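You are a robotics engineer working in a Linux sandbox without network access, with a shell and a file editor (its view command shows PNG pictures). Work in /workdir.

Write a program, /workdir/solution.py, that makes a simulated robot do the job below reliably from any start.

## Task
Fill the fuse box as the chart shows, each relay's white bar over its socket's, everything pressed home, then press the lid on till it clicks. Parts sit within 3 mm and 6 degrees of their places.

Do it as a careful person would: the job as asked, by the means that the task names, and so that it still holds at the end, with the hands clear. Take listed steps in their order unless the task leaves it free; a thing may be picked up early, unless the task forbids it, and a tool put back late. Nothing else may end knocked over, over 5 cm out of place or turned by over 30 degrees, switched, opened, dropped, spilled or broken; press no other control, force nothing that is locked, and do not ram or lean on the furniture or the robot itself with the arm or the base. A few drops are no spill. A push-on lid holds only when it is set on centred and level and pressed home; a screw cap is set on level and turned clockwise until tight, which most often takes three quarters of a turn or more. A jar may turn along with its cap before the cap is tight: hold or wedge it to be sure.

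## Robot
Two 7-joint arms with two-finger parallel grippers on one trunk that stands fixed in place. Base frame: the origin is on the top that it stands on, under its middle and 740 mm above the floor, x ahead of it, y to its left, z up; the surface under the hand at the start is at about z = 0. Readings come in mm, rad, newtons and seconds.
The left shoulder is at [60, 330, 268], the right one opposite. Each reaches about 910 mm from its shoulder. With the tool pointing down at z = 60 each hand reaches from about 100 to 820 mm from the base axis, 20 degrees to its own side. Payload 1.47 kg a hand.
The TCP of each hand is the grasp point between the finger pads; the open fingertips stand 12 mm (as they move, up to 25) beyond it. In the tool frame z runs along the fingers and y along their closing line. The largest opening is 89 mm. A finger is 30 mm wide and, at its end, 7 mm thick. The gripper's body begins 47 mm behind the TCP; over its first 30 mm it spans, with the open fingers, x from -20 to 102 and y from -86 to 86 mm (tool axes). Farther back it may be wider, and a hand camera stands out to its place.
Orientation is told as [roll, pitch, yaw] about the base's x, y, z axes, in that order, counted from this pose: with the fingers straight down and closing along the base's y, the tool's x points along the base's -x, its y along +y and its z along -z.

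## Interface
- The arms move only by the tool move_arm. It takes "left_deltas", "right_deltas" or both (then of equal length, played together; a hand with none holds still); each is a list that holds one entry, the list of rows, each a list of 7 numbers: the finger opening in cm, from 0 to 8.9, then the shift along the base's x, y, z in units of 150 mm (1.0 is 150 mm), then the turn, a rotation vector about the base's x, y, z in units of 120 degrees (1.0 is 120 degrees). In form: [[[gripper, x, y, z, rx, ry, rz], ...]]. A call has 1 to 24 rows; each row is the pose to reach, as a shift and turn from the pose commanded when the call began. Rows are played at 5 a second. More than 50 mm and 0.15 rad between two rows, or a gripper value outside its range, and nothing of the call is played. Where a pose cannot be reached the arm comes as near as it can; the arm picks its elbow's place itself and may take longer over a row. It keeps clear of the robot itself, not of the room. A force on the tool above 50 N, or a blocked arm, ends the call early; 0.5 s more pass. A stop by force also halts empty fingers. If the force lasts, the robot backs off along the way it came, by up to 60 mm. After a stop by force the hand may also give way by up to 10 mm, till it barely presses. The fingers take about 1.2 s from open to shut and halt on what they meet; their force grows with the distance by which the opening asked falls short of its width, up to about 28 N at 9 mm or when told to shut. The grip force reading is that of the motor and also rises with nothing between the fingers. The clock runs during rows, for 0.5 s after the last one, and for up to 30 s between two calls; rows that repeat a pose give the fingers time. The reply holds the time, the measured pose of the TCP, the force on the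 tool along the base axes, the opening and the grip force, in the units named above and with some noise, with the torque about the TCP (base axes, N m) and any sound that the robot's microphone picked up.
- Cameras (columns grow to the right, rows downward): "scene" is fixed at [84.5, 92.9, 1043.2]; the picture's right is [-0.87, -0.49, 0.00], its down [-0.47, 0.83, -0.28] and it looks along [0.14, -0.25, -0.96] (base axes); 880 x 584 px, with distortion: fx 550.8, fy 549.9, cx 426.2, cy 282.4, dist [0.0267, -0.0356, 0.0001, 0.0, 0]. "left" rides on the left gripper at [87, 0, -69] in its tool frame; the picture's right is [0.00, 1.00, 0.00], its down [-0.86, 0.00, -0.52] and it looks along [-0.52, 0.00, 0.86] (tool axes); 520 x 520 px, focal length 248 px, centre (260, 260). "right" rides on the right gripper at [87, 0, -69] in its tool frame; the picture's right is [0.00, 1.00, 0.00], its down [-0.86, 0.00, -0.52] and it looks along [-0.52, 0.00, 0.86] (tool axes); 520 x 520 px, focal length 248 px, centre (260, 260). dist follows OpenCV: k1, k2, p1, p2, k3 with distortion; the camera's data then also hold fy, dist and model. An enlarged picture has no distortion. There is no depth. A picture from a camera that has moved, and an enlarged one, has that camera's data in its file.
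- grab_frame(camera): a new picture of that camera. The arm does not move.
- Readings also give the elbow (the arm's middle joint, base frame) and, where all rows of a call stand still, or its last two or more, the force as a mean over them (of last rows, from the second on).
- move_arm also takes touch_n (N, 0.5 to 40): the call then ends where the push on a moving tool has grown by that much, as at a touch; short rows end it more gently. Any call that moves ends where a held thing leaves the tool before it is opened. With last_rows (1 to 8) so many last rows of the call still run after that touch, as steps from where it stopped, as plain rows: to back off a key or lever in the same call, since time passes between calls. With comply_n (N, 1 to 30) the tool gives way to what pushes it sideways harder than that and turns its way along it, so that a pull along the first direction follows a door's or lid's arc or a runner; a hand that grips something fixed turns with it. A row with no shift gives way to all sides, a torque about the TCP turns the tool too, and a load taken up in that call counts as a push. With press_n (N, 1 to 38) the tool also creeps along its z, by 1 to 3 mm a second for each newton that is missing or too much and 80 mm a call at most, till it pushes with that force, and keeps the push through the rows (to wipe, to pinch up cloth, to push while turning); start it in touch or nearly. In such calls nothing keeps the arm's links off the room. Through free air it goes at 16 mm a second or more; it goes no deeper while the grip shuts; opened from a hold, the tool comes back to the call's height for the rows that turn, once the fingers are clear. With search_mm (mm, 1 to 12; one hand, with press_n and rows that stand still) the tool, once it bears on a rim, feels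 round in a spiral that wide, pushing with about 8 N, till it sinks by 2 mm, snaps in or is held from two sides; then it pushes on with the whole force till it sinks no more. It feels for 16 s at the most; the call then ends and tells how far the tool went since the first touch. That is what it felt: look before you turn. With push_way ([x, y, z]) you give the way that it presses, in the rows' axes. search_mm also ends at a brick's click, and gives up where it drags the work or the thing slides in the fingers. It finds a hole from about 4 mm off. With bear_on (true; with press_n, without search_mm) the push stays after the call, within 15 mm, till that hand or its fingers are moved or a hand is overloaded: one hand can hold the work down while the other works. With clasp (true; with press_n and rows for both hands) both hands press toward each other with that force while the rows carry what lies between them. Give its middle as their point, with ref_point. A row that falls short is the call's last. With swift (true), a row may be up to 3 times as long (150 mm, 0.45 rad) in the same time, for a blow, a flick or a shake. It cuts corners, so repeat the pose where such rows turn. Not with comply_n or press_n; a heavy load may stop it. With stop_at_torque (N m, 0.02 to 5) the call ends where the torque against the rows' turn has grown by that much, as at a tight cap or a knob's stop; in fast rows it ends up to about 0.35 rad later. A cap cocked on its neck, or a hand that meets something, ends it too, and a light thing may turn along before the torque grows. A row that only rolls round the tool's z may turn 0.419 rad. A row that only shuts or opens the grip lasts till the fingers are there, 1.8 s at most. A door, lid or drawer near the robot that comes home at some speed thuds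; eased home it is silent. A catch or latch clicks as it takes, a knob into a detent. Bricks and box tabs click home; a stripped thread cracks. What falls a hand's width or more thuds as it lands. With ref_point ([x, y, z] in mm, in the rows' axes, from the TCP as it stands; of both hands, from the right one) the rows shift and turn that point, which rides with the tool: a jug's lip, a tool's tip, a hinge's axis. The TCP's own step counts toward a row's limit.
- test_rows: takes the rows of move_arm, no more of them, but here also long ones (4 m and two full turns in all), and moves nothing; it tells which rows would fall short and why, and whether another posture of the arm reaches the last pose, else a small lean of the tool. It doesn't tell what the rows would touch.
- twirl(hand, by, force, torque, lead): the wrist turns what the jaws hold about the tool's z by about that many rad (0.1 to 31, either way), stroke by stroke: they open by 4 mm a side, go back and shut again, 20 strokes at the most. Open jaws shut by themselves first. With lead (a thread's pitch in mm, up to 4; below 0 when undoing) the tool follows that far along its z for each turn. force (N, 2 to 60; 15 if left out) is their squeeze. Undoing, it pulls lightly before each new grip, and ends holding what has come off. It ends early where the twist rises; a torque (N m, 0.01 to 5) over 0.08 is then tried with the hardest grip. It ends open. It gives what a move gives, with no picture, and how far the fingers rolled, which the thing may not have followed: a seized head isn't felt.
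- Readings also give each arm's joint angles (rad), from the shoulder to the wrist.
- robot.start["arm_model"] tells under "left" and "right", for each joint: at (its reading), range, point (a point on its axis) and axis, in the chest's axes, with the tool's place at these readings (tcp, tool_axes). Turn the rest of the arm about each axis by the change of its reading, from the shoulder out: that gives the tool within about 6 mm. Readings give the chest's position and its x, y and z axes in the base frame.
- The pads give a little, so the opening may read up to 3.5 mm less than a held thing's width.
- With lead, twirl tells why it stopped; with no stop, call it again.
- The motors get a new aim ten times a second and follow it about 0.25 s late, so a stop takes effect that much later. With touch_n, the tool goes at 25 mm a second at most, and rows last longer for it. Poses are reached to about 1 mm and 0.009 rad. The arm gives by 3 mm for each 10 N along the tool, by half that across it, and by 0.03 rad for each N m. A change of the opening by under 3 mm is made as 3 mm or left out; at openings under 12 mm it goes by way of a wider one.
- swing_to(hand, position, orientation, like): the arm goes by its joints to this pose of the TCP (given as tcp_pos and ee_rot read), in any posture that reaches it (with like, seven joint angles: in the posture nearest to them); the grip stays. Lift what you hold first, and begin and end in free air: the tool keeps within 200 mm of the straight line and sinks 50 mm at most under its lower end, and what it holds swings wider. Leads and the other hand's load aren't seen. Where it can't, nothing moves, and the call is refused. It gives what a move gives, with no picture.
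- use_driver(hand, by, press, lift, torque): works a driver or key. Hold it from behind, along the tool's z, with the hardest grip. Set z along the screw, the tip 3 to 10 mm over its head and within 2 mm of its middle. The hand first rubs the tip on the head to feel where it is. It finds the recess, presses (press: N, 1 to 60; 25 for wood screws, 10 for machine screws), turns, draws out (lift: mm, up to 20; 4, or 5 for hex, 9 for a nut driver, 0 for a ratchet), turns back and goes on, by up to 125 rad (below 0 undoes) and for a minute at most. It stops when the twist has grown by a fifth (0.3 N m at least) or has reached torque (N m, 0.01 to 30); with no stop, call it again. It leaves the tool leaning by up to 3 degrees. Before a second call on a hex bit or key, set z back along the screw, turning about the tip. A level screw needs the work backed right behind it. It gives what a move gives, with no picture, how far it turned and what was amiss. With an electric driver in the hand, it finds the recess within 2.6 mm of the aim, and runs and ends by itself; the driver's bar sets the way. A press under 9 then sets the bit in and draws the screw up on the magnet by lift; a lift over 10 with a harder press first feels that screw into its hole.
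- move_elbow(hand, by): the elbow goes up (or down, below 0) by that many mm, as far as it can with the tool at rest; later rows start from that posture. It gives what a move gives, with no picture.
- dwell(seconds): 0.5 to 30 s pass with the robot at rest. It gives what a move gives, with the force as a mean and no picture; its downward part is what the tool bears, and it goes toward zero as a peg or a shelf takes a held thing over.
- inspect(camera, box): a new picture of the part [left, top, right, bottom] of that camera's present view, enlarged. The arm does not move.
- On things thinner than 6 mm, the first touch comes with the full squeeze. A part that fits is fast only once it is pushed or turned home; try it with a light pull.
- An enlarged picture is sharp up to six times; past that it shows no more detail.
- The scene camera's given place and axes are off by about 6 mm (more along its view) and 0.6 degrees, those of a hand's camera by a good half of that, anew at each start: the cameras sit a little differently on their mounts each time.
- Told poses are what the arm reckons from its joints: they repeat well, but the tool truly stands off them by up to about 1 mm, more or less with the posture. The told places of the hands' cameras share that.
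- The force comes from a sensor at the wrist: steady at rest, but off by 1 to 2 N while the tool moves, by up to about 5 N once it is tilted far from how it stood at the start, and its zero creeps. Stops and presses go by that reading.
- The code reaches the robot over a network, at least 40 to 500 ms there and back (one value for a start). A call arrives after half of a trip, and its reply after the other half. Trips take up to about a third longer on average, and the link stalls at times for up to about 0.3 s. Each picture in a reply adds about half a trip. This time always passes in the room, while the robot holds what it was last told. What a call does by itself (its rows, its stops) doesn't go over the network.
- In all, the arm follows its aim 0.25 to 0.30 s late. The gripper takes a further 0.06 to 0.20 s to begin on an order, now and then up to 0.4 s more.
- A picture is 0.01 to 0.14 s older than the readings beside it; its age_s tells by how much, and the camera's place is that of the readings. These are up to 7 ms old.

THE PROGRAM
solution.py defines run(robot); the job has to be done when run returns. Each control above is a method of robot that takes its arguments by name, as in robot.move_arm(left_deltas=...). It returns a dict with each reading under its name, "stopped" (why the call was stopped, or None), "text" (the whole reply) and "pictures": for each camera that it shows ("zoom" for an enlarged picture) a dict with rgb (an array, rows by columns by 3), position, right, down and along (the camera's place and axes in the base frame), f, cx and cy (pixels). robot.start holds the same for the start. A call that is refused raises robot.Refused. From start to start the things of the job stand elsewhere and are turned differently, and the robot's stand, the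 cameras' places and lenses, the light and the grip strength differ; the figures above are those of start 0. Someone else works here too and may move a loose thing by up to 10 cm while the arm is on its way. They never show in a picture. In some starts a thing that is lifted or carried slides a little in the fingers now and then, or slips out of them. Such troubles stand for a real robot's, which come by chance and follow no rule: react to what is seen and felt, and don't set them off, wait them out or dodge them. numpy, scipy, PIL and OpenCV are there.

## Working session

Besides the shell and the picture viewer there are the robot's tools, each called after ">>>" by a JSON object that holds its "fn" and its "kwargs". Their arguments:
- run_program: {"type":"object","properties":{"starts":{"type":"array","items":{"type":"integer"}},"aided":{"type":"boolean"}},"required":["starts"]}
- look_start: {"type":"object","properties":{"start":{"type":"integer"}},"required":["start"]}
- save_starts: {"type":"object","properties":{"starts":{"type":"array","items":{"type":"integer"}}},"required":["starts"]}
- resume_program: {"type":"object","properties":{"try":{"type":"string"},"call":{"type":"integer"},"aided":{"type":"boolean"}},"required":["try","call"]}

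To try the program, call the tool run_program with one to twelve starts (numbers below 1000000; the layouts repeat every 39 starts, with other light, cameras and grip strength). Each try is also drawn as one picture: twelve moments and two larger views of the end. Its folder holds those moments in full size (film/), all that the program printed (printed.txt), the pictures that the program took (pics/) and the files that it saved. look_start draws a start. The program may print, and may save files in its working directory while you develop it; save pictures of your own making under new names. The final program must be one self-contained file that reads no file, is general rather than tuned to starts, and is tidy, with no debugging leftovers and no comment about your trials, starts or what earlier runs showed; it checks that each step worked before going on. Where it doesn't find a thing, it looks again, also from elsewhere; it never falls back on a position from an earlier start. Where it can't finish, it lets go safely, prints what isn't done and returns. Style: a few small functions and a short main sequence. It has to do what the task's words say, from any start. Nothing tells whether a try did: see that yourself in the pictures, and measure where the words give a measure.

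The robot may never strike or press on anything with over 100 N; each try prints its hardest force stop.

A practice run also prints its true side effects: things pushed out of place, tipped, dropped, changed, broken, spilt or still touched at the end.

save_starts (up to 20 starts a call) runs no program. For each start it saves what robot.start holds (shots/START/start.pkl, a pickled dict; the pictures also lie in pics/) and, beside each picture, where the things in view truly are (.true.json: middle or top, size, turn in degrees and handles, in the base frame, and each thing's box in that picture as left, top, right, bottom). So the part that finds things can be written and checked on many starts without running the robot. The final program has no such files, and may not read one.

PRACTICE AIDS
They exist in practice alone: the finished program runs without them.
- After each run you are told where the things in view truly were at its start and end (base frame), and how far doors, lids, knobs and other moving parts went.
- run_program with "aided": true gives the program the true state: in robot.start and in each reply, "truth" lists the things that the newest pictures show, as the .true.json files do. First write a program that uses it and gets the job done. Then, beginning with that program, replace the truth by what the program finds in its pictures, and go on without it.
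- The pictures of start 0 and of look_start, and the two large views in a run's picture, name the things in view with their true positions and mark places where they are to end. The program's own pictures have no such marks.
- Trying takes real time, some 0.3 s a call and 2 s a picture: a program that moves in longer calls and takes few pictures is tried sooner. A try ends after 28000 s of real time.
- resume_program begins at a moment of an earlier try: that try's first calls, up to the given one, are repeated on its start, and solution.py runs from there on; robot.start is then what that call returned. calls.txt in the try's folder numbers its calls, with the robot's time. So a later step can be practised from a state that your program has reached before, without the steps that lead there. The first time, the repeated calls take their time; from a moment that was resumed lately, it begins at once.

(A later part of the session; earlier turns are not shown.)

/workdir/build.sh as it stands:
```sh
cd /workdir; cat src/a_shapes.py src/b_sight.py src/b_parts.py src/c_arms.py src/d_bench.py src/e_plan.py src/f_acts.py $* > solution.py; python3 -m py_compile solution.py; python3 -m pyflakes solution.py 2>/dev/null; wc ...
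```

```bash
cd /workdir && cat src/c_arms.py src/d_bench.py
```

```text
# ------------------------------------------------------------------- arms

# Balls (centre in the tool frame, radius) that cover the wrist and the gripper.
TOOL_BALLS = np.array([(0, 0, -275, 42), (0, 0, -230, 40), (0, 0, -185, 40), (0, 10, -135, 42), (0, -10, -135, 42),
                       (0, 26, -78, 33), (0, -26, -78, 33), (-42, 0, -100, 24), (95, 0, -82, 23), (55, 0, -107, 16),
                       (0, 45, -45, 18), (0, -45, -45, 18), (0, 20, -12, 17), (0, -20, -12, 17)], float)
RADII = np.r_[48, 45, 45, 45, 48, 48, 45, 40, 45, 44, 42, 42, 40, 35, 35, 40, TOOL_BALLS[:, 3]]
MARGINS = np.r_[np.full(19, 12), np.full(7, -14), np.full(4, -60)]
UPPER_ARM, FOREARM = slice(0, 5), slice(13, None)
REST = np.array([1.57, -0.3, -2.2, 1.5, -0.25, 1.45, -2.0])


class Arm:
    """Kinematics of one arm; every method takes a stack of postures."""

    def __init__(self, model, chest):
        self.zero, self.limits = np.array(model["at"]), np.array(model["range"]).T
        self.pivots, self.axes = place(chest, model["point"]), unit(np.array(model["axis"]) @ chest[:3, :3].T)
        self.zero_tool = chest @ pose(model["tcp"], Rotation.from_matrix(np.array(model["tool_axes"]).T).as_matrix())
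        self.side = np.sign(self.axes[0, 2])

    def chain(self, angles):
        """The tool's pose, and a point on and the way of each joint's axis."""
        frames, pivots, axes = np.tile(np.eye(4), (len(angles), 1, 1)), [], []
        for pivot, axis, angle in zip(self.pivots, self.axes, (angles - self.zero).T[..., None, None]):
            pivots.append(frames[:, :3, :3] @ pivot + frames[:, :3, 3])
            axes.append(frames[:, :3, :3] @ axis)
            cross = np.cross(np.eye(3), axis)
            frames[:, :3, :3] = frames[:, :3, :3] @ (np.eye(3) + np.sin(angle) * cross + (1 - np.cos(angle)) * cross @ cross)
            frames[:, :3, 3] = pivots[-1] - frames[:, :3, :3] @ pivot
        return frames @ self.zero_tool, np.stack(pivots, 1), np.stack(axes, 1)

    def solve(self, tools, angles, rounds=30):
        """Postures for the tool poses, found from the given ones, and which fit."""
        for _ in range(rounds):
            now, pivots, axes = self.chain(angles)
            miss = offset(now, tools) / [300, 300, 300, 1, 1, 1]
            gain = np.concatenate([np.cross(axes, now[:, None, :3, 3] - pivots) / 300, axes], 2)
            step = (gain @ np.linalg.solve(gain.transpose(0, 2, 1) @ gain + 0.003 * np.eye(6), miss[..., None]))[..., 0]
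            step /= np.maximum(1, np.abs(step).max(1, keepdims=True) / 0.5)
            angles = np.clip(angles + step, self.limits[0] + 0.06, self.limits[1] - 0.06)
        return angles, np.linalg.norm(miss, axis=1) < 0.004

    def balls(self, angles):
        tools, pivots, axes = self.chain(angles)
        shoulder, elbow, wrist = pivots[:, 1], pivots[:, 3], pivots[:, 4]
        upper, fore = unit(pivots[:, 2] - shoulder), axes[:, 4] * self.side
        at_shoulder, at_elbow, at_wrist = (self.side * axes[:, k] for k in (1, 3, 5))
        bend = wrist - 215 * fore
        links = [shoulder, *(shoulder + 80 * at_shoulder + d * upper for d in (0, 70, 140)), shoulder + 170 * upper,
                 shoulder + 240 * upper, elbow, elbow + 40 * at_elbow, elbow - 75 * at_elbow,
                 (elbow + bend) / 2 - 75 * at_elbow, bend - 70 * at_elbow, bend, wrist - 140 * fore,
                 wrist - 70 * fore - 35 * at_wrist, wrist - 60 * at_wrist, wrist]
        return np.concatenate([np.stack(links, 1), place(tools, TOOL_BALLS[:, :3])], 1)

    def room(self, angles, things, other, margins=0):
        """The least room to spare from the bench, the things, the arm itself and the other arm's balls."""
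        balls = self.balls(angles)
        gaps = np.min([balls[..., 2]] + [thing.distance(balls.reshape(-1, 3)).reshape(len(balls), -1)
                                         for thing in things], 0) - RADII - margins
        own = ball_gap(balls[:, FOREARM], RADII[FOREARM], balls[:, UPPER_ARM], RADII[UPPER_ARM])
        return np.min([gaps[:, 6:].min(1), own - 5, ball_gap(balls, RADII, other, RADII) - 25], 0)

    def seeds(self, tools):
        """For each tool pose, elbow-up postures with the wrist either way to solve from."""
        way = tools[:, :3, 3] - 200 * tools[:, :3, 2] - self.pivots[0]
        heading = np.arctan2(way[:, 1], way[:, 0]) * self.side
        table = np.array([(lean, -0.4, -lean, 2.2, roll, bend, twist) for lean in (-0.9, 0, 0.9)
                          for roll, bend in ((0, 1.3), (2.4, -0.8), (-2.4, -0.8)) for twist in (-1.6, 1.6)])
        return table + heading[:, None, None] * np.eye(7)[0]


def ball_gap(balls, radii, others, other_radii):
    return (np.linalg.norm(balls[:, :, None] - others[:, None], axis=3) - radii[:, None] - other_radii).min((1, 2))


class Hand:
    """One arm with its gripper and camera, moving among the things of a bench."""

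    def __init__(self, bench, name):
        start = bench.reading
        self.bench, self.name = bench, name
        self.arm = Arm(start["arm_model"][name], pose(start["chest position"], np.array(start["chest axes"]).T))
        self.side, self.mount, self.grey = np.sign(self.arm.pivots[0, 1]), np.eye(4), None
        self.asked, self.held, self.other = 89, None, None
        self.rest_tool = self.arm.chain(REST[None])[0][0]

    def read(self, what):
        return np.array(self.bench.reading[f"{self.name}_{what}"], float)

    @property
    def tool(self):
        return pose(self.read("tcp_pos"), Rotation.from_euler("xyz", self.read("ee_rot")).as_matrix()) @ DOWN

    @property
    def opening(self):
        return self.bench.reading[f"{self.name}_opening"]

    @property
    def angles(self):
        return self.read("joint angles")

    def postures(self, paths, now=None):
        """For each path of tool poses, the cost of the best posture to begin it
        with (infinite if there is none), and that posture."""
        paths, now = np.asarray(paths), self.angles if now is None else now
        seeds = np.concatenate([self.arm.seeds(paths[:, 0]), np.tile(now, (len(paths), 1, 1))], 1)
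        count, things = seeds.shape[1], self.bench.large_things()
        aside = self.other.arm.balls(REST[None])
        angles, cost = seeds.reshape(-1, 7), 0
        for k in range(paths.shape[1]):
            angles, good = self.arm.solve(np.repeat(paths[:, k], count, 0), angles, 8 if k else 30)
            first = angles if k == 0 else first
            slack = np.minimum(angles - self.arm.limits[0], self.arm.limits[1] - angles)
            room = np.full(len(angles), -99.0)
            if good.any():
                room[good] = self.arm.room(angles[good], things, aside, MARGINS)
            here = 12 * np.maximum(0.35 - slack, 0).sum(1) + np.maximum(25 - room, 0) / 6 + np.where(room > 0, 0, np.inf)
            cost = np.maximum(cost, here + np.maximum(380 - self.arm.chain(angles)[1][:, 3, 2], 0) / 30)
        cost = cost + np.abs(first - now) @ [0.4, 0.4, 0.3, 0.3, 0.4, 0.3, 0.15] + 1.5 * (first[:, 5] < 0) + 4 * (np.abs(first[:, 2]) > 1.4)
        best = cost.reshape(-1, count).argmin(1) + count * np.arange(len(paths))
        return cost[best], first[best]

    def way_room(self, postures, other, ends=2):
        """Above zero if the way through the postures is clear, or hardly tighter than at its ends (or at its start)."""
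        way = np.vstack([np.linspace(a, b, 16) for a, b in zip(postures, postures[1:])])
        things, balls = self.bench.large_things(), self.other.arm.balls(other[None])
        rooms, heights = self.arm.room(way, things, balls), self.arm.chain(way)[0][:, 2, 3]
        return min(rooms.min() - min(23, *rooms[[0, -1][:ends]]) + 3, heights.min() - min(200, *heights[[0, -1]]) + 25)

    def route(self, goal, other):
        """Postures to pass on a clear way to the goal."""
        ends = np.array([self.angles, goal])
        ways = [[]]
        for height in (230, 360, 480):
            tools = self.arm.chain(ends)[0]
            tools[:, 2, 3] = np.maximum(tools[:, 2, 3], height)
            high, across = self.arm.solve(tools, ends)[0], self.arm.solve(tools[1:], ends[:1])[0]
            ways += [[high[0]], [high[1]], list(high), [across[0], high[1]]]
        for way in ways + [[REST], [high[0], REST, high[1]]]:
            if self.way_room([ends[0], *way, goal], other) > 0:
                return way
        raise NoWay

    def swing(self, angles, tool=None, splits=3):
        """Go to a posture by the joints; in shorter swings if a long one is refused."""
        tool = self.arm.chain(angles[None])[0][0] if tool is None else tool
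        turned = Rotation.from_matrix((tool @ DOWN)[:3, :3]).as_euler("xyz")
        try:
            self.bench.call("swing_to", hand=self.name, position=tool[:3, 3].tolist(), orientation=turned.tolist(),
                            like=angles.tolist())
        except NoWay:
            if not splits:
                raise
            halfway = (self.angles + angles) / 2
            halfway[5] = np.copysign(max(abs(halfway[5]), 0.13), halfway[5])  # not with the wrist straight
            self.swing(halfway, None, splits - 1)
            self.swing(angles, tool, splits - 1)
        if not self.is_at(tool, 6):
            raise Setback(f"the {self.name} hand did not get to {tool[:3, 3].round()}")

    def travel(self, tool, goal):
        """Swing along a clear route. If there is none, edge into the open for another try and return False."""
        try:
            for angles in self.route(goal, self.other.angles):
                self.swing(angles)
            self.swing(goal, tool)
        except NoWay:
            self.edge_away()
            return False
        return True

    def edge_away(self):
        """Glide a short way toward the open, to where the arm has more room."""
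        tools = np.array([pose(60 * way) @ self.tool for way in unit(grid([-1, 0, 1], [-1, 0, 1], [0.2, 1]))])
        postures, good = self.arm.solve(tools, np.tile(self.angles, (len(tools), 1)))
        rooms = self.arm.room(postures, self.bench.large_things(), self.other.arm.balls(self.other.angles[None]))
        costs = np.linalg.norm(offset(tools, eased(self.tool, 200))[:, :3], axis=1) / 4 - np.minimum(rooms, 45)
        for k in np.argsort(costs):
            if good[k] and self.way_room([self.angles, postures[k]], self.other.angles, 1) > 0:
                return self.glide((tools[k], 30))

    def go(self, *path, alone=False):
        """Bring the tool to the path's first pose, in a posture from which the rest can follow.
        The other arm makes way first, unless this one is to go alone."""
        for ease in (0, 70, 140):
            entry = eased(path[0], ease)
            cost, goal = self.postures([[entry, *path]])
            if np.isinf(cost[0]):
                continue
            if not alone:
                self.other.retire()
            if self.travel(entry, goal[0]):
                return self.glide((path[0], 35)) if ease else None
        raise NoWay(f"the {self.name} arm finds no way to {path[-1][:3, 3].round()}")

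    def retire(self):
        if np.abs(self.angles - REST).max() > 0.2 and not any(self.travel(self.rest_tool, REST) for _ in range(4)):
            raise NoWay(f"the {self.name} arm can't make way")

    def is_at(self, tool, within):
        miss = offset(self.tool, tool)
        return np.linalg.norm(miss[:3]) < within and np.linalg.norm(miss[3:]) < 0.06

    def rows(self, *legs):
        """Shifts and turns from here through the legs, each a tool pose and the longest step toward it."""
        rows, last = [], self.tool
        for tool, pace in legs:
            step = offset(last, tool)
            count = int(max(np.linalg.norm(step[:3]) / pace, np.linalg.norm(step[3:]) / 0.12)) + 1
            rows += list(moved(last, np.outer(np.arange(1, count + 1) / count, step)))
            last = tool
        return moved(np.eye(4), offset(self.tool, np.array(rows)))

    def deltas(self, steps):
        return {f"{self.name}_deltas": [[[self.asked / 10, *(step[:3] / 150).tolist(), *np.degrees(step[3:] / 120).tolist()]
                                         for step in steps]]}

    def can_glide(self, *tools):
        steps = offset(self.tool, np.array(tools))
        return "fall short" not in self.bench.ask("test_rows", **self.deltas(steps))["text"]

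    def glide(self, *legs, **stops):
        """Move along straight lines, in as many calls as the rows need."""
        rows, start = self.rows(*legs), np.eye(4)
        for first in range(0, len(rows), 24):
            self.bench.call("move_arm", **self.deltas(offset(start, rows[first:first + 24])), **stops)
            start = rows[min(first + 24, len(rows)) - 1]
            if self.bench.reading["stopped"]:
                break

    def press(self, force, **options):
        """Push down, or pull up with a force below zero.
        Unless told otherwise the tool gives way sideways, so that the push is straight."""
        self.bench.call("move_arm", **self.deltas(np.zeros((8, 6))), press_n=abs(force),
                        push_way=[0, 0, -1 if force > 0 else 1], **options or {"comply_n": 1.5})

    def grip(self, opening):
        self.asked = float(np.clip(opening, 0, 89))
        self.bench.call("move_arm", **self.deltas(np.zeros((1, 6))))
        return self.opening

    def pinch(self, width):
        """Shut step by step till the fingers hold something lightly."""
        for opening in np.arange(width - 4, 18, -3.5):
            if self.grip(opening) > opening + 2.5:
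                break
        return self.opening

    def take(self, thing, level):
        """Note a thing as held, and a tool pose in which it can be put down."""
        self.held, self.level = Thing(thing.shape, inv(self.tool) @ thing.frame, thing.colour), level

    @property
    def load(self):
        return Thing(self.held.shape, self.tool @ self.held.frame, self.held.colour)

    def let_go(self, opening):
        self.held = None
        self.grip(opening)

    def look(self, point=None, span=70):
        """A picture of the whole view, or of so many mm around a point; None if that is out of view."""
        if point is None:
            picture = self.bench.ask("grab_frame", camera=self.name)["pictures"][self.name]
        else:
            local = place(inv(self.tool @ CAMERA @ self.mount), point)
            focal = self.bench.focal
            middle, half = 260 + focal * local[:2] / max(local[2], 1), int(np.clip(focal * span / 2 / max(local[2], 1), 44, 260))
            if np.abs(middle - 260).max() > 255:
                return None
            corner = np.clip(middle - half, 0, 520 - 2 * half).astype(int).tolist()
            picture = self.bench.ask("inspect", camera=self.name,
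                                     box=corner + [c + 2 * half for c in corner])["pictures"]["zoom"]
        view = View(picture, self, [Thing(gripper(round(self.other.opening)), self.other.tool), self.bench.seen_feet]
                    + [Balls(hand.arm.balls(hand.angles[None])[0, :21], RADII[:21] + 5) for hand in (self.other,)]
                    + [Balls(self.arm.balls(self.angles[None])[0, :13], RADII[:13] + 5)])
        view.covers.append(Thing(gripper(round(self.opening)), view.told @ inv(CAMERA)))
        return view


def eased(tool, distance):
    """The tool, shifted toward the open space over the middle of the bench."""
    way = np.array([380, tool[1, 3], max(340, tool[2, 3] + 30)]) - tool[:3, 3]
    return pose(unit(way) * min(distance, np.linalg.norm(way))) @ tool


def sighting(point, distance, heading, slant):
    """The tool pose whose camera sees a point from a distance, slanted from straight down toward a heading."""
    tool = turn(Z, heading) @ turn(Y, 31.14 - slant) @ DOWN
    return pose(point - distance * (tool @ CAMERA)[:3, 2] - (tool @ CAMERA)[:3, 3]) @ tool



# -------------------------------------------------------------- the bench

class Bench:
    """The robot's hands, and what they know of the things before them."""

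    def __init__(self, robot):
        self.robot, self.reading = robot, robot.start
        self.focal = robot.start["pictures"]["left"]["f"]
        self.hands = left, right = [Hand(self, name) for name in ("left", "right")]
        left.other, right.other = right, left
        shoulders = [hand.arm.pivots[0] for hand in self.hands]
        self.feet, self.seen_feet = robot_feet(shoulders, 30, 0), robot_feet(shoulders, 0, 3)
        self.box = self.holder = self.lid = self.chart = None
        self.empty, self.seated, self.loose = [], [], []
        self.failures, self.mirages, self.last_place, self.clicked = [], [], None, False

    def ask(self, control, **arguments):
        try:
            return getattr(self.robot, control)(**arguments)
        except self.robot.Refused as refusal:
            raise NoWay(f"{control} was refused: {refusal}") from None

    def call(self, control, **arguments):
        """Move, and check that nothing stopped the arm unasked and that the hands still hold what they held."""
        self.reading = self.ask(control, **arguments)
        self.clicked |= any(sound in self.reading["text"].partition("heard")[2] for sound in ("snap", "click"))
        for hand in self.hands:
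            if hand.held and hand.opening < hand.asked + 1.5:
                lost, self.last_place, hand.held = hand.held, hand.tool[:3, 3], None
                raise Setback(f"{title(lost)} slipped from the {hand.name} hand")
        if self.reading["stopped"] and not {"touch_n", "press_n"} & set(arguments):
            raise Setback(self.reading["stopped"])

    def large_things(self):
        return [thing for thing in (self.feet, self.box, self.holder, self.lid, self.chart or UNSEEN) if thing]

    def supports(self):
        return [self.box, self.holder, Thing(BOX_FITTINGS, self.box.frame), *self.seated]

    def obstacles(self, but=None):
        return [*self.supports(), Thing(WIRES, self.box.frame), self.feet, self.lid, self.chart,
                *(part for part in self.loose if part is not but)]

    def labels(self, view):
        fittings = [Thing(shape, self.box.frame) for shape in (BOX_FITTINGS, WIRES)]
        return tints(view, self.holder, [self.box, *fittings, self.lid, self.chart, *self.seated])

    @contextlib.contextmanager
    def trying(self, kind, tool):
        """Note a try as failed unless it runs to its end."""
        self.failures.append((kind, tool))
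        yield
        self.failures.pop()

    def doubts(self, kind, tool):
        """A cost for each try of this kind that has failed here, more if it was just like this one."""
        steps = [offset(tool, failed) for was, failed in self.failures if was == kind]
        return sum(5 * (np.linalg.norm(step[:3]) < 40) + 10 * (np.linalg.norm(step * [1, 1, 1, 40, 40, 40]) < 12) for step in steps)

    def crowding(self, spots, but=None):
        """A cost for each spot of the bench as a place to pick a part up from."""
        cost = np.linalg.norm(spots[..., :2] - (400, 0), axis=-1) / 60 + np.maximum(60 - spots[..., 0], 0) / 3
        for height, wanted in ((8, 50), (60, 75), (130, 120)):
            points = spots * (1, 1, 0) + height * Z
            cost += np.maximum(wanted - np.min([thing.distance(points, wanted) for thing in self.obstacles(but)], 0), 0) / 6
        return cost

    def distrust(self, part):
        """Forget a part, and pass over its place in the next survey."""
        self.loose = [other for other in self.loose if other is not part]
        self.mirages.append((part.colour, middle(part)))

    def missing(self):
        """How many parts of each shape and colour the empty sockets need beyond the known ones."""
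        return Counter((s.shape, s.colour) for s in self.empty) - Counter((p.shape, p.colour) for p in self.loose)


def glance(hands, point, distance, headings, slant):
    """Bring the handiest camera to where it sees a point; returns its hand, or None."""
    tools = [sighting(np.array(point, float), distance, heading, slant) for heading in headings]
    options = [(cost, hand, tool) for hand in hands
               for cost, tool in zip(hand.postures([[tool] for tool in tools])[0], tools) if cost < np.inf]
    for _, hand, tool in sorted(options, key=lambda option: option[0])[:3]:
        try:
            hand.go(tool)
            return hand
        except Setback as setback:
            print("Trying another view:", setback)
    return None


def find_large_things(bench):
    """Look over the bench for the box, the parts holder and the lid."""
    views = []
    for x, y, heading in ((350, 260, 0), (300, 120, 30), (250, 400, -30)):
        for hand in sorted(bench.hands, key=lambda hand: hand.side * hand.tool[1, 3]):
            if glance([hand], (x, y * hand.side, 0), 480, [heading * hand.side], 15):
                views.append(hand.look())
                hand.grey = np.median(views[-1].rgb[views[-1].bench_mask()], 0) if hand.grey is None else hand.grey
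        bench.box = bench.box or locate(BOX, views)
        bench.holder = bench.holder or bench.box and locate(HOLDER, views, [bench.box])
        bench.lid = bench.lid or bench.holder and locate(LID, views, [bench.box, bench.holder])
        if bench.lid and all(hand.grey is not None for hand in bench.hands):
            return
    raise Setback("the box, the holder or the lid is not to be seen")


def tile_colour(view, tile):
    points = place(tile, grid(np.linspace(-28, 16, 8), np.linspace(-8, 8, 5), 0))
    return colour_at(view, tints(view), points) or (
        "white" if np.median(view.sample(view.rgb, points[None])) > view.hand.grey.mean() else "black")


def read_chart(bench):
    """Find the chart and note the colour that each socket is to take."""
    for shift in (0, 200, -200, 400, -400):
        hand = glance(bench.hands, (600, bench.box.frame[1, 3] / 2 + 50 + shift, 100), 500, [0], 50)
        view = hand and hand.look()
        chart = view and locate(CHART, [view], [bench.box])
        if chart and view.shows(place(chart.frame, np.vstack([RELAY_TILES, FUSE_TILES]))).all():
            view = hand.look(chart.frame[:3, 3], 460)
            fit(chart, [view], (4, 3, 2), FREE)
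            slots = [Thing(shape, pose(socket) @ turn(Z, yaw), tile_colour(view, chart.frame @ pose(tile)))
                     for shape, sockets, tiles, yaw in ((RELAY, RELAY_SOCKETS, RELAY_TILES, 0), (FUSE, FUSE_SOCKETS, FUSE_TILES, 90))
                     for socket, tile in zip(sockets, tiles)]
            bench.chart = chart
            return slots
    raise Setback("the chart is not to be seen")


def calibrate_hand(bench, hand):
    """Learn how a hand's camera sits, and with that the box's exact place."""
    centre, views = place(bench.box.frame, 35 * Z), []
    for heading in (90, -90, 0, 45, -45, 180):
        if len(views) < 3 and glance([hand], centre, 240, [heading], 31):
            views.append(hand.look(centre, 230))
    bench.box.frame = calibrate(hand, bench.box, views)
    return hand.look()


def get_bearings(bench):
    for hand in bench.hands:
        hand.glide((eased(hand.tool, 100), 35))
    find_large_things(bench)
    slots = read_chart(bench)
    views = [calibrate_hand(bench, hand) for hand in bench.hands]
    fit(bench.holder, views, (8, 5, 3, 2), others=[bench.box])
    bench.empty = [Thing(slot.shape, bench.box.frame @ slot.frame, slot.colour) for slot in slots]


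# ------------------------------------------------------------- the survey

def examine(bench, hand, spot, colour, shapes, strict=False):
    """Look closely at a spot; returns the part that lies there, or None."""
    view = hand.look(spot, 100)
    if view is None:
        return None
    labels = bench.labels(view)
    spots = [(found, surface(view, pixel, bench.supports())) for found, pixel in blotches(view, labels)]
    spots = [(np.linalg.norm(at - spot) + 40 * (found != colour), found, at) for found, at in spots
             if np.linalg.norm(at - spot) < 30 and (found == colour or colour == "white" and found in HUES)]
    _, colour, spot = min(spots, key=lambda entry: entry[0], default=(0, colour, spot))
    part = recognise(view, labels, colour, shapes, spot, bench.supports(), [bench.lid, bench.chart])
    if part.merit < 35 + 40 * strict or part.clarity < 0.52 + 0.1 * strict:
        return None
    part.colour = colour_at(view, labels, view.faces(part, bench.supports())[0]) or colour
    return part


def spot_parts(bench, hand, strict):
    """Add the missing parts that a hand's camera sees to the loose ones."""
    view, tried = hand.look(), []
    for colour, pixel in blotches(view, bench.labels(view)):
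        shapes = [shape for shape, wanted in bench.missing() if wanted == colour or colour == "white" and shape is FUSE]
        spot = surface(view, pixel, bench.supports())
        ray = spot + np.outer(np.arange(-20, 50, 2), unit(view.eye[:3, 3] - spot))
        known = [part for part in bench.loose + bench.seated if part.distance(ray).min() < 4]
        if (not shapes or len(tried) > 20 or any(part.colour == colour or colour not in HUES for part in known)
                or not -45 < spot[0] < 620 or np.linalg.norm(spot - view.ahead) > 420
                or any(np.linalg.norm(spot - other) < 20 and colour == was for was, other in tried + bench.mirages)):
            continue
        tried.append((colour, spot))
        shapes += [slot.shape for slot in bench.empty if slot.colour == colour]
        part = examine(bench, hand, spot, colour, set(shapes), strict)
        if part:
            bench.loose = [other for other in bench.loose if np.linalg.norm(middle(other) - middle(part)) > 12] + [part]


def survey(bench):
    """Look from one place after another till no part is missing."""
    y = bench.holder.frame[1, 3] - 30
    vantages = [((330, y - 200, 0), 460, [0], 15), ((330, y + 200, 0), 460, [0], 15),
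                ((130, y, 0), 380, [90, -90, 180], 25), ((300, y - 100, 0), 360, [90, 135], 15),
                ((300, y + 100, 0), 360, [-90, -135], 15), ((200, y + 300, 0), 400, [90, 45], 30),
                ((200, y - 300, 0), 400, [-90, -45], 30), ((430, y, 0), 400, [0, 45, -45], 20),
                ((100, y + 150, 0), 330, [180, 135, -135], 30), ((100, y - 150, 0), 330, [180, 135, -135], 30)]
    if bench.last_place is not None:
        vantages = [(bench.last_place * (1, 1, 0), 340, range(0, 360, 45), 15)] + vantages
    for count, vantage in enumerate(vantages):
        hand = bench.missing() and glance(bench.hands, *vantage)
        if hand:
            spot_parts(bench, hand, strict=count < 5)
    if bench.missing():
        bench.mirages = []
```

```bash
cd /workdir && cat src/e_plan.py src/x_dev.py; sh build.sh src/x_dev.py
```

```text
# -------------------------------------------------------- choosing a grasp

TIP = fingertip(29)
# Heights on a part's body: up to where the first hand's pads reach, and down to where the second's.
FOOT_GRIP, HEAD_GRIP = 8, 10.5
# How far the tool stands back to look at what it will grip, and how high it is when the arm swings.
STAND_OFF, TRAVEL_HEIGHT = 65, 160
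# What can be done with a part, and the least that it costs: plug it in, pass it to the
# other hand for that, or first drag or lift it to a better place.
KINDS = {"plug": 0, "pass": 2, "drag": 9, "shift": 15}


def grasp(approach, closing, point):
    """The tool's pose with the middle of its fingertips at a point."""
    return backed(pose(point, np.array([np.cross(closing, approach), closing, approach]).T), TIP)


def sides(shape):
    return [Y, -Y] if shape is FUSE else [Y, -Y, X, -X]


def head_grasps(part, depth=8):
    """Grasps from which a part can be plugged in."""
    return [part.frame @ grasp(-Z, side, depth * Z) for side in sides(part.shape)]


def foot_grasps(part):
    """Grasps that leave a part's head free for the other hand."""
    depth = min(part.shape.high[0, 0], 6)
    return [part.frame @ tool for side in sides(part.shape) for tool in [grasp(Z, side, FOOT_GRIP * Z)] + [
        grasp(way, side, depth * way + (FOOT_GRIP - 15) * Z) for way in (np.cross(side, Z), np.cross(Z, side))]]


def rough_grasps(part):
    """Grasps of any turn, lean and depth, good enough to take a part to a better place."""
    points, tools = place(part.frame, part.shape.points), []
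    side = part.frame[:3, np.abs(part.frame[2, :2]).argmin()]
    for yaw, lean, slide, depth in itertools.product(
            np.degrees(np.arctan2(side[1], side[0])) + np.arange(0, 360, 15), (0, 15, -15, 30, -30),
            (0, 4, -4, 8, -8, 13, -13), (4, -0.5 if part.shape is FUSE else -4)):
        tool = pose(middle(part)) @ turn(Z, yaw) @ turn(Y, lean) @ DOWN @ pose((slide, 0, depth - TIP))
        across = points @ tool[:3, 1]
        tools.append(pose(((across.max() + across.min()) / 2 - tool[:3, 3] @ tool[:3, 1]) * tool[:3, 1]) @ tool)
    return tools


def off_bench(tool, gap=0.7):
    """The tool, raised as far as it must be to keep its fingertips off the bench."""
    return raised(tool, max(0, gap - place(tool, grid([-15, 15], [-22, 22], TIP))[:, 2].min()))


def way_down(tool):
    """The poses by which the tool comes to a grasp."""
    near = backed(tool, STAND_OFF)
    return [raised(near, max(0, TRAVEL_HEIGHT - near[2, 3])), near, tool]


def whole_way(plan):
    return way_down(plan.tool) + plan.path[2::2] + way_down(plan.path[-1])[:len(plan.path) > 1]


def clearance(tool, openings, things):
    """The least room, up to 10, between the things and the gripper, on its way in and as it shuts."""
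    points = np.vstack([place(backed(tool, back), gripper(openings[0]).points) for back in (0, 25)]
                       + [place(tool, gripper(openings[1]).points)])
    return min([thing.distance(points, 10).min() for thing in things] + [points[:, 2].min() + 5])


def new_plan(bench, part, kind, path, width, cost):
    """A plan to deal with a part: the tool's poses at the work, the width to grip and a cost for the risks."""
    cost += bench.doubts(kind, path[0]) + 12 * (1 + path[0][2, 2])
    return SimpleNamespace(part=part, kind=kind, path=path, tool=path[0], width=width, cost=cost)


def grasp_plans(bench, part, kind):
    """Plans to grip a part. A grasp's bite is how far the pads reach past what they touch first."""
    for tool in {"plug": head_grasps, "pass": foot_grasps, "shift": rough_grasps}[kind](part):
        tool = off_bench(tool, -0.2 if kind == "shift" else 0.7)
        local = place(inv(tool) @ part.frame, np.vstack([part.shape.points, part.shape.skin]))
        depths, across = np.minimum(15 - np.abs(local[:, 0]), TIP - local[:, 2]), local[:, 1]
        width, covered = np.ptp(across), np.mean(depths[len(part.shape.points):] > 0)
        bite = min(depths[side * across > (side * across).max() - 1.2].max() for side in (1, -1))
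        if tool[2, 2] < -0.55 and covered > 0.2 and bite > 1.5:
            cost = 1.5 * max(0, 5 - bite) + (8 * (1 - covered) + max(width - 28, 0) / 2.5) * (kind == "shift")
            yield new_plan(bench, part, kind, [tool], width, KINDS[kind] + cost)


def drag_plans(bench, part, kind):
    """Plans to slide a fuse over the bench into the open, under the tips of the shut fingers."""
    points = place(part.frame, part.shape.points)[::3]
    if part.shape is not FUSE or points[:, 2].min() > 4:
        return
    slides = np.arange(0, 201, 8)[:, None, None] * [turn(Z, heading)[:3, 0] for heading in range(0, 360, 15)]
    room = np.min([thing.distance(points + slides[:, :, None], 5).min(2) for thing in bench.obstacles(part)], 0)
    free = np.logical_and.accumulate(room > np.minimum(room[0], 4) - 0.7, 0)
    costs = np.where(free, bench.crowding(middle(part) + slides, part) + np.linalg.norm(slides, axis=2) / 50, np.inf)
    for heading in np.argsort(costs.min(0))[:5:2]:
        cost, slide = costs[:, heading].min(), slides[costs[:, heading].argmin(), heading]
        if cost > costs[0, 0] - 1:
            break
        for yaw, (axis, lean) in itertools.product(range(0, 360, 30), [(X, 0), *itertools.product((X, Y), (18, -18, 33, -33))]):
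            tool = turn(Z, yaw) @ turn(axis, lean) @ DOWN
            tips = place(tool, grid([-15, 15], [-6.3, 6.3], fingertip(0)))
            touch = tips[tips[:, 2] < tips[:, 2].min() + 0.1].mean(0)
            tool = pose(np.r_[middle(part)[:2], points[:, 2].max()] - touch) @ tool
            path = [pose(share * slide) @ tool for share in (0, 0.2, 0.45, 0.7, 1)]
            yield new_plan(bench, part, kind, path, 0, KINDS[kind] + cost / 3)


def add_room(bench, plan):
    """Choose how wide the fingers open, and add to the cost as far as they are hemmed in."""
    things, plays, risks = bench.obstacles(plan.part), (6.5, 4.5, 3) if plan.width else (0,), []
    for play in plays:
        opening = round(plan.width + 2 * play)
        room = min(clearance(tool, (opening, round(plan.width)), things) for tool in plan.path)
        risks.append((max(0, 4 - room) ** 2 + 0.35 * (plays[0] - play) ** 2 if room > -1.5 else np.inf, opening))
        if not -5 < room < 4:
            break
    plan.cost, plan.opening = plan.cost + min(risks)[0], min(risks)[1]


def seats(bench, held):
    """Each empty socket for a held part, with a tool pose that seats the part in it."""
    return [(slot, slot.frame @ turn(Z, yaw) @ inv(held.frame)) for slot in bench.empty
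            for yaw in ((0, 180) if held.shape is FUSE else (0,)) if (slot.shape, slot.colour) == (held.shape, held.colour)]


def add_hand(bench, plan):
    """Choose the arm that reaches a grasp best, and the socket too if it is to plug the part in."""
    costs = [hand.postures([whole_way(plan)])[0][0] for hand in bench.hands]
    if plan.kind == "plug":
        held = Thing(plan.part.shape, inv(plan.tool) @ plan.part.frame, plan.part.colour)
        ways = [way_down(tool) for _, tool in seats(bench, held)]
        costs = [cost + hand.postures(ways)[0].min() / 2 if ways else np.inf for cost, hand in zip(costs, bench.hands)]
    plan.cost, plan.hand = plan.cost + min(costs), bench.hands[np.argmin(costs)]


def is_near(tool, other):
    step = offset(tool, other)
    return np.linalg.norm(step[:3]) < 20 and np.linalg.norm(step[3:]) < 0.3


def best_plan(bench, parts, old=None, loyalty=0):
    """The least risky way to take up one of the parts; loyalty is the cost of straying from an old plan.
    Plans are worked out only as far as they stay in the lead."""
    best = SimpleNamespace(cost=np.inf)
    for kind, least in KINDS.items():
        if best.cost < least + 3:
            break
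        plans = [plan for part in parts for plan in (drag_plans if kind == "drag" else grasp_plans)(bench, part, kind)]
        for plan in plans:
            plan.cost += loyalty * bool(old and not is_near(old.tool, plan.tool))
        for plan in sorted(plans, key=lambda plan: plan.cost):
            for refine in (add_room, add_hand):
                if plan.cost >= best.cost - 1.5:
                    break
                refine(bench, plan)
            else:
                best = plan if plan.cost < best.cost else best
    if np.isinf(best.cost):
        raise Setback("there is no way to grip " + " or ".join(map(title, parts)))
    return best


def title(part):
    return {FUSE: f"the {part.colour} fuse", RELAY: f"the {part.colour} relay", LID: "the lid"}[part.shape]


# ---- development hooks (not part of the final program)
import warnings; warnings.simplefilter('ignore')
import time as _time, pickle as _pickle, traceback as _tb
np.set_printoptions(precision=1, suppress=True, linewidth=190)
_log = open('trace.txt', 'w'); _B = SimpleNamespace(b=None, n=0, calls=0, truth=[], views=[])
def T(*a): print(f"[{_B.calls} {_B.b.reading['clock']:.0f}s]", *a, file=_log, flush=True)
_print = print
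def print(*a, **k):
    _print(*a, **k)
    if 'file' not in k: T('PRINT', *a)
def _ang(f): return np.degrees(Rotation.from_matrix(f[:3, :3]).as_euler('ZYX'))
_ask = Bench.ask
def ask(self, control, **a):
    _B.b = self; _B.calls += 1
    try: r = _ask(self, control, **a)
    except Setback as e:
        _B.calls -= 1; T('  refused', control, a.get('hand'), a.get('position') and np.array(a['position']), 'from', [h.tool[:3, 3] for h in self.hands], str(e)[-60:]); raise
    if r.get('truth'): _B.truth = r['truth']
    if r.get('pictures'): _B.n += 1
    if control == 'move_arm' and (len(a) > 1 or r['stopped'] or 'heard' in r['text']) and not ('left_deltas' in a and 'right_deltas' in a):
        h = 'left' if 'left_deltas' in a else 'right'
        extra = [l for l in r['text'].split('\n') if not l.startswith(('left', 'right', 'clock', 'chest')) and 'stopped' not in l and 'stops so' not in l]
        T(' move', h, {k: v for k, v in a.items() if 'deltas' not in k and k != 'push_way'}, np.array(r[h + '_tcp_pos']), 'F', np.array(r[h + '_wrist_force']), 'open', r[h + '_opening'], (r['stopped'] or '').split('): ')[-1][:40], [e[-40:] for e in extra])
    elif r.get('stopped') or 'heard' in r['text']: T(' ', control, r['stopped'], [l for l in r['text'].split('\n') if 'heard' in l])
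    return r
Bench.ask = ask
_look = Hand.look
def look(self, *a):
    v = _look(self, *a)
    if v: v.n = _B.calls; v.truth = _B.truth; _B.view = v
    return v
Hand.look = look
def _draw(v, things, tag, others=()):
    im = np.uint8(v.rgb[:, :, ::-1]).copy()
    for t in things:
        p = place(t.frame, t.shape.points); p = p[v.shows(p, (t, *others))]
        for x, y in v.pixels(p): cv2.circle(im, (int(x * 16), int(y * 16)), 14, (0, 0, 255), -1, cv2.LINE_AA, 4)
    cv2.putText(im, f'{v.n} {tag}', (4, 18), 0, 0.65, (0, 255, 255), 2); cv2.imwrite(f'o{v.n:04d}_{tag.split()[0]}.jpg', im, [1, 85])
def _keep(v, **k):
    _pickle.dump(dict(rgb=np.uint8(v.rgb), told=v.told, focal=v.focal, centre=v.centre, mount=v.hand.mount, grey=v.hand.grey, truth=v.truth,
        tools=[h.tool for h in (v.hand, v.hand.other)], open=[v.hand.opening, v.hand.other.opening], **k), open(f'k{v.n:04d}.pkl', 'wb'))
def _err(shape, frame):
    c = place(frame, (0, 0, 4.45 if shape is FUSE else 6.65))
    t = min(_B.truth, key=lambda t: np.linalg.norm(t['centre'] - c), default=None)
    return f"vs {t['name']} {c - t['centre']} tilt {t.get('tilt')}" if t else ''
def _wrap(name, after):
    f = globals()[name]
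    def g(*a, **k):
        t0 = _time.process_time(); r = f(*a, **k); after(r, _time.process_time() - t0, *a); return r
    globals()[name] = g
def _rec(p, dt, view, labels, colour, shapes, spot, supports, others):
    T('  recognise', title(p), middle(p), _ang(p.frame), f'merit {p.merit:.0f} {p.clarity:.2f} {dt:.1f}s', _err(p.shape, p.frame) if p.merit > 20 else '')
    _draw(view, [p], f'rec {colour} {p.merit:.0f} {p.clarity:.2f}', supports)
    if 20 < p.merit and p.clarity < 0.7: _keep(view, colour=colour, spot=spot, box=_B.b.box.frame, holder=_B.b.holder.frame)
_wrap('recognise', _rec)
_wrap('best_plan', lambda p, dt, *a: T('plan', title(p.part), p.kind, p.hand.name, p.tool[:3, 3], _ang(p.tool @ DOWN), f'{(p.path[-1] - p.tool)[:2, 3].round() if len(p.path) > 1 else str()} open {p.opening} w {p.width:.1f} cost {p.cost:.1f} {dt:.1f}s'))
_wrap('calibrate', lambda f, dt, h, *a: T('calib', h.name, f[:3, 3], _ang(f), offset(np.eye(4), h.mount) * [1, 1, 1, 57, 57, 57]))
_wrap('read_chart', lambda s, dt, b: T('chart', [t.colour for t in s], b.chart.frame[:3, 3], 'lid', b.lid.frame[:2, 3]))
_wrap('find_lid', lambda r, dt, b: T('lid', b.lid.frame[:3, 3], _ang(b.lid.frame), f'{dt:.1f}s'))
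_wrap('box_as_seen', lambda c, dt, b, h, p: T('  box corr', place(c, p) - p, _ang(c)))
_wrap('meeting', lambda r, dt, *a: T('  meeting', r[0][:3, 3], _ang(r[0] @ DOWN), _ang(r[1] @ DOWN), f'{dt:.1f}s'))
_fih = find_in_hand
def find_in_hand(hand, view):
    others = ()
    old = hand.held.frame; _keep(view, held=old, fuse=hand.held.shape is FUSE, own=hand is view.hand)
    try: return _fih(hand, view)
    finally:
        p = Thing(hand.held.shape, hand.tool @ hand.held.frame); judged(p, view, 0 * view.rgb[..., 0], others, 0.4)
        T('  in hand', hand.name, hand.held.frame[:3, 3], 'change', offset(old, hand.held.frame) * [1, 1, 1, 57, 57, 57], f'{p.clarity:.2f}', _err(p.shape, p.frame)); _draw(view, [p], f'held {p.clarity:.2f}')
_grip = Hand.grip
def grip(self, o):
    r = _grip(self, o)
    if o == 0 or r > o + 2: T(' grip', self.name, r, self.read('finger_force'), self.read('wrist_force'))
    return r
Hand.grip = grip
_fit = fit
def fit(thing, views, reaches, doubt=LEVEL, others=()):
    old = thing.frame; r = _fit(thing, views, reaches, doubt, others)
    if thing.shape is LID and reaches[-1] < 2:
        T('  lid fit', r.frame[:3, 3], _ang(r.frame), 'change', offset(old, r.frame) * [1, 1, 1, 57, 57, 57], f'{edge_hits(r, views, 1.5).mean():.2f}', [(t['centre'], t['yaw']) for t in _B.truth if 'lid' in t['name']]); _draw(views[0], [r], 'lid'); _keep(views[0], lid=r.frame)
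    return r
_run = run
def run(robot):
    t0 = _time.time()
    try: _run(robot)
    except Exception: print(_tb.format_exc()[-900:])
    print('real', round(_time.time() - t0), 'cpu', round(_time.process_time()))
1731 solution.py
```

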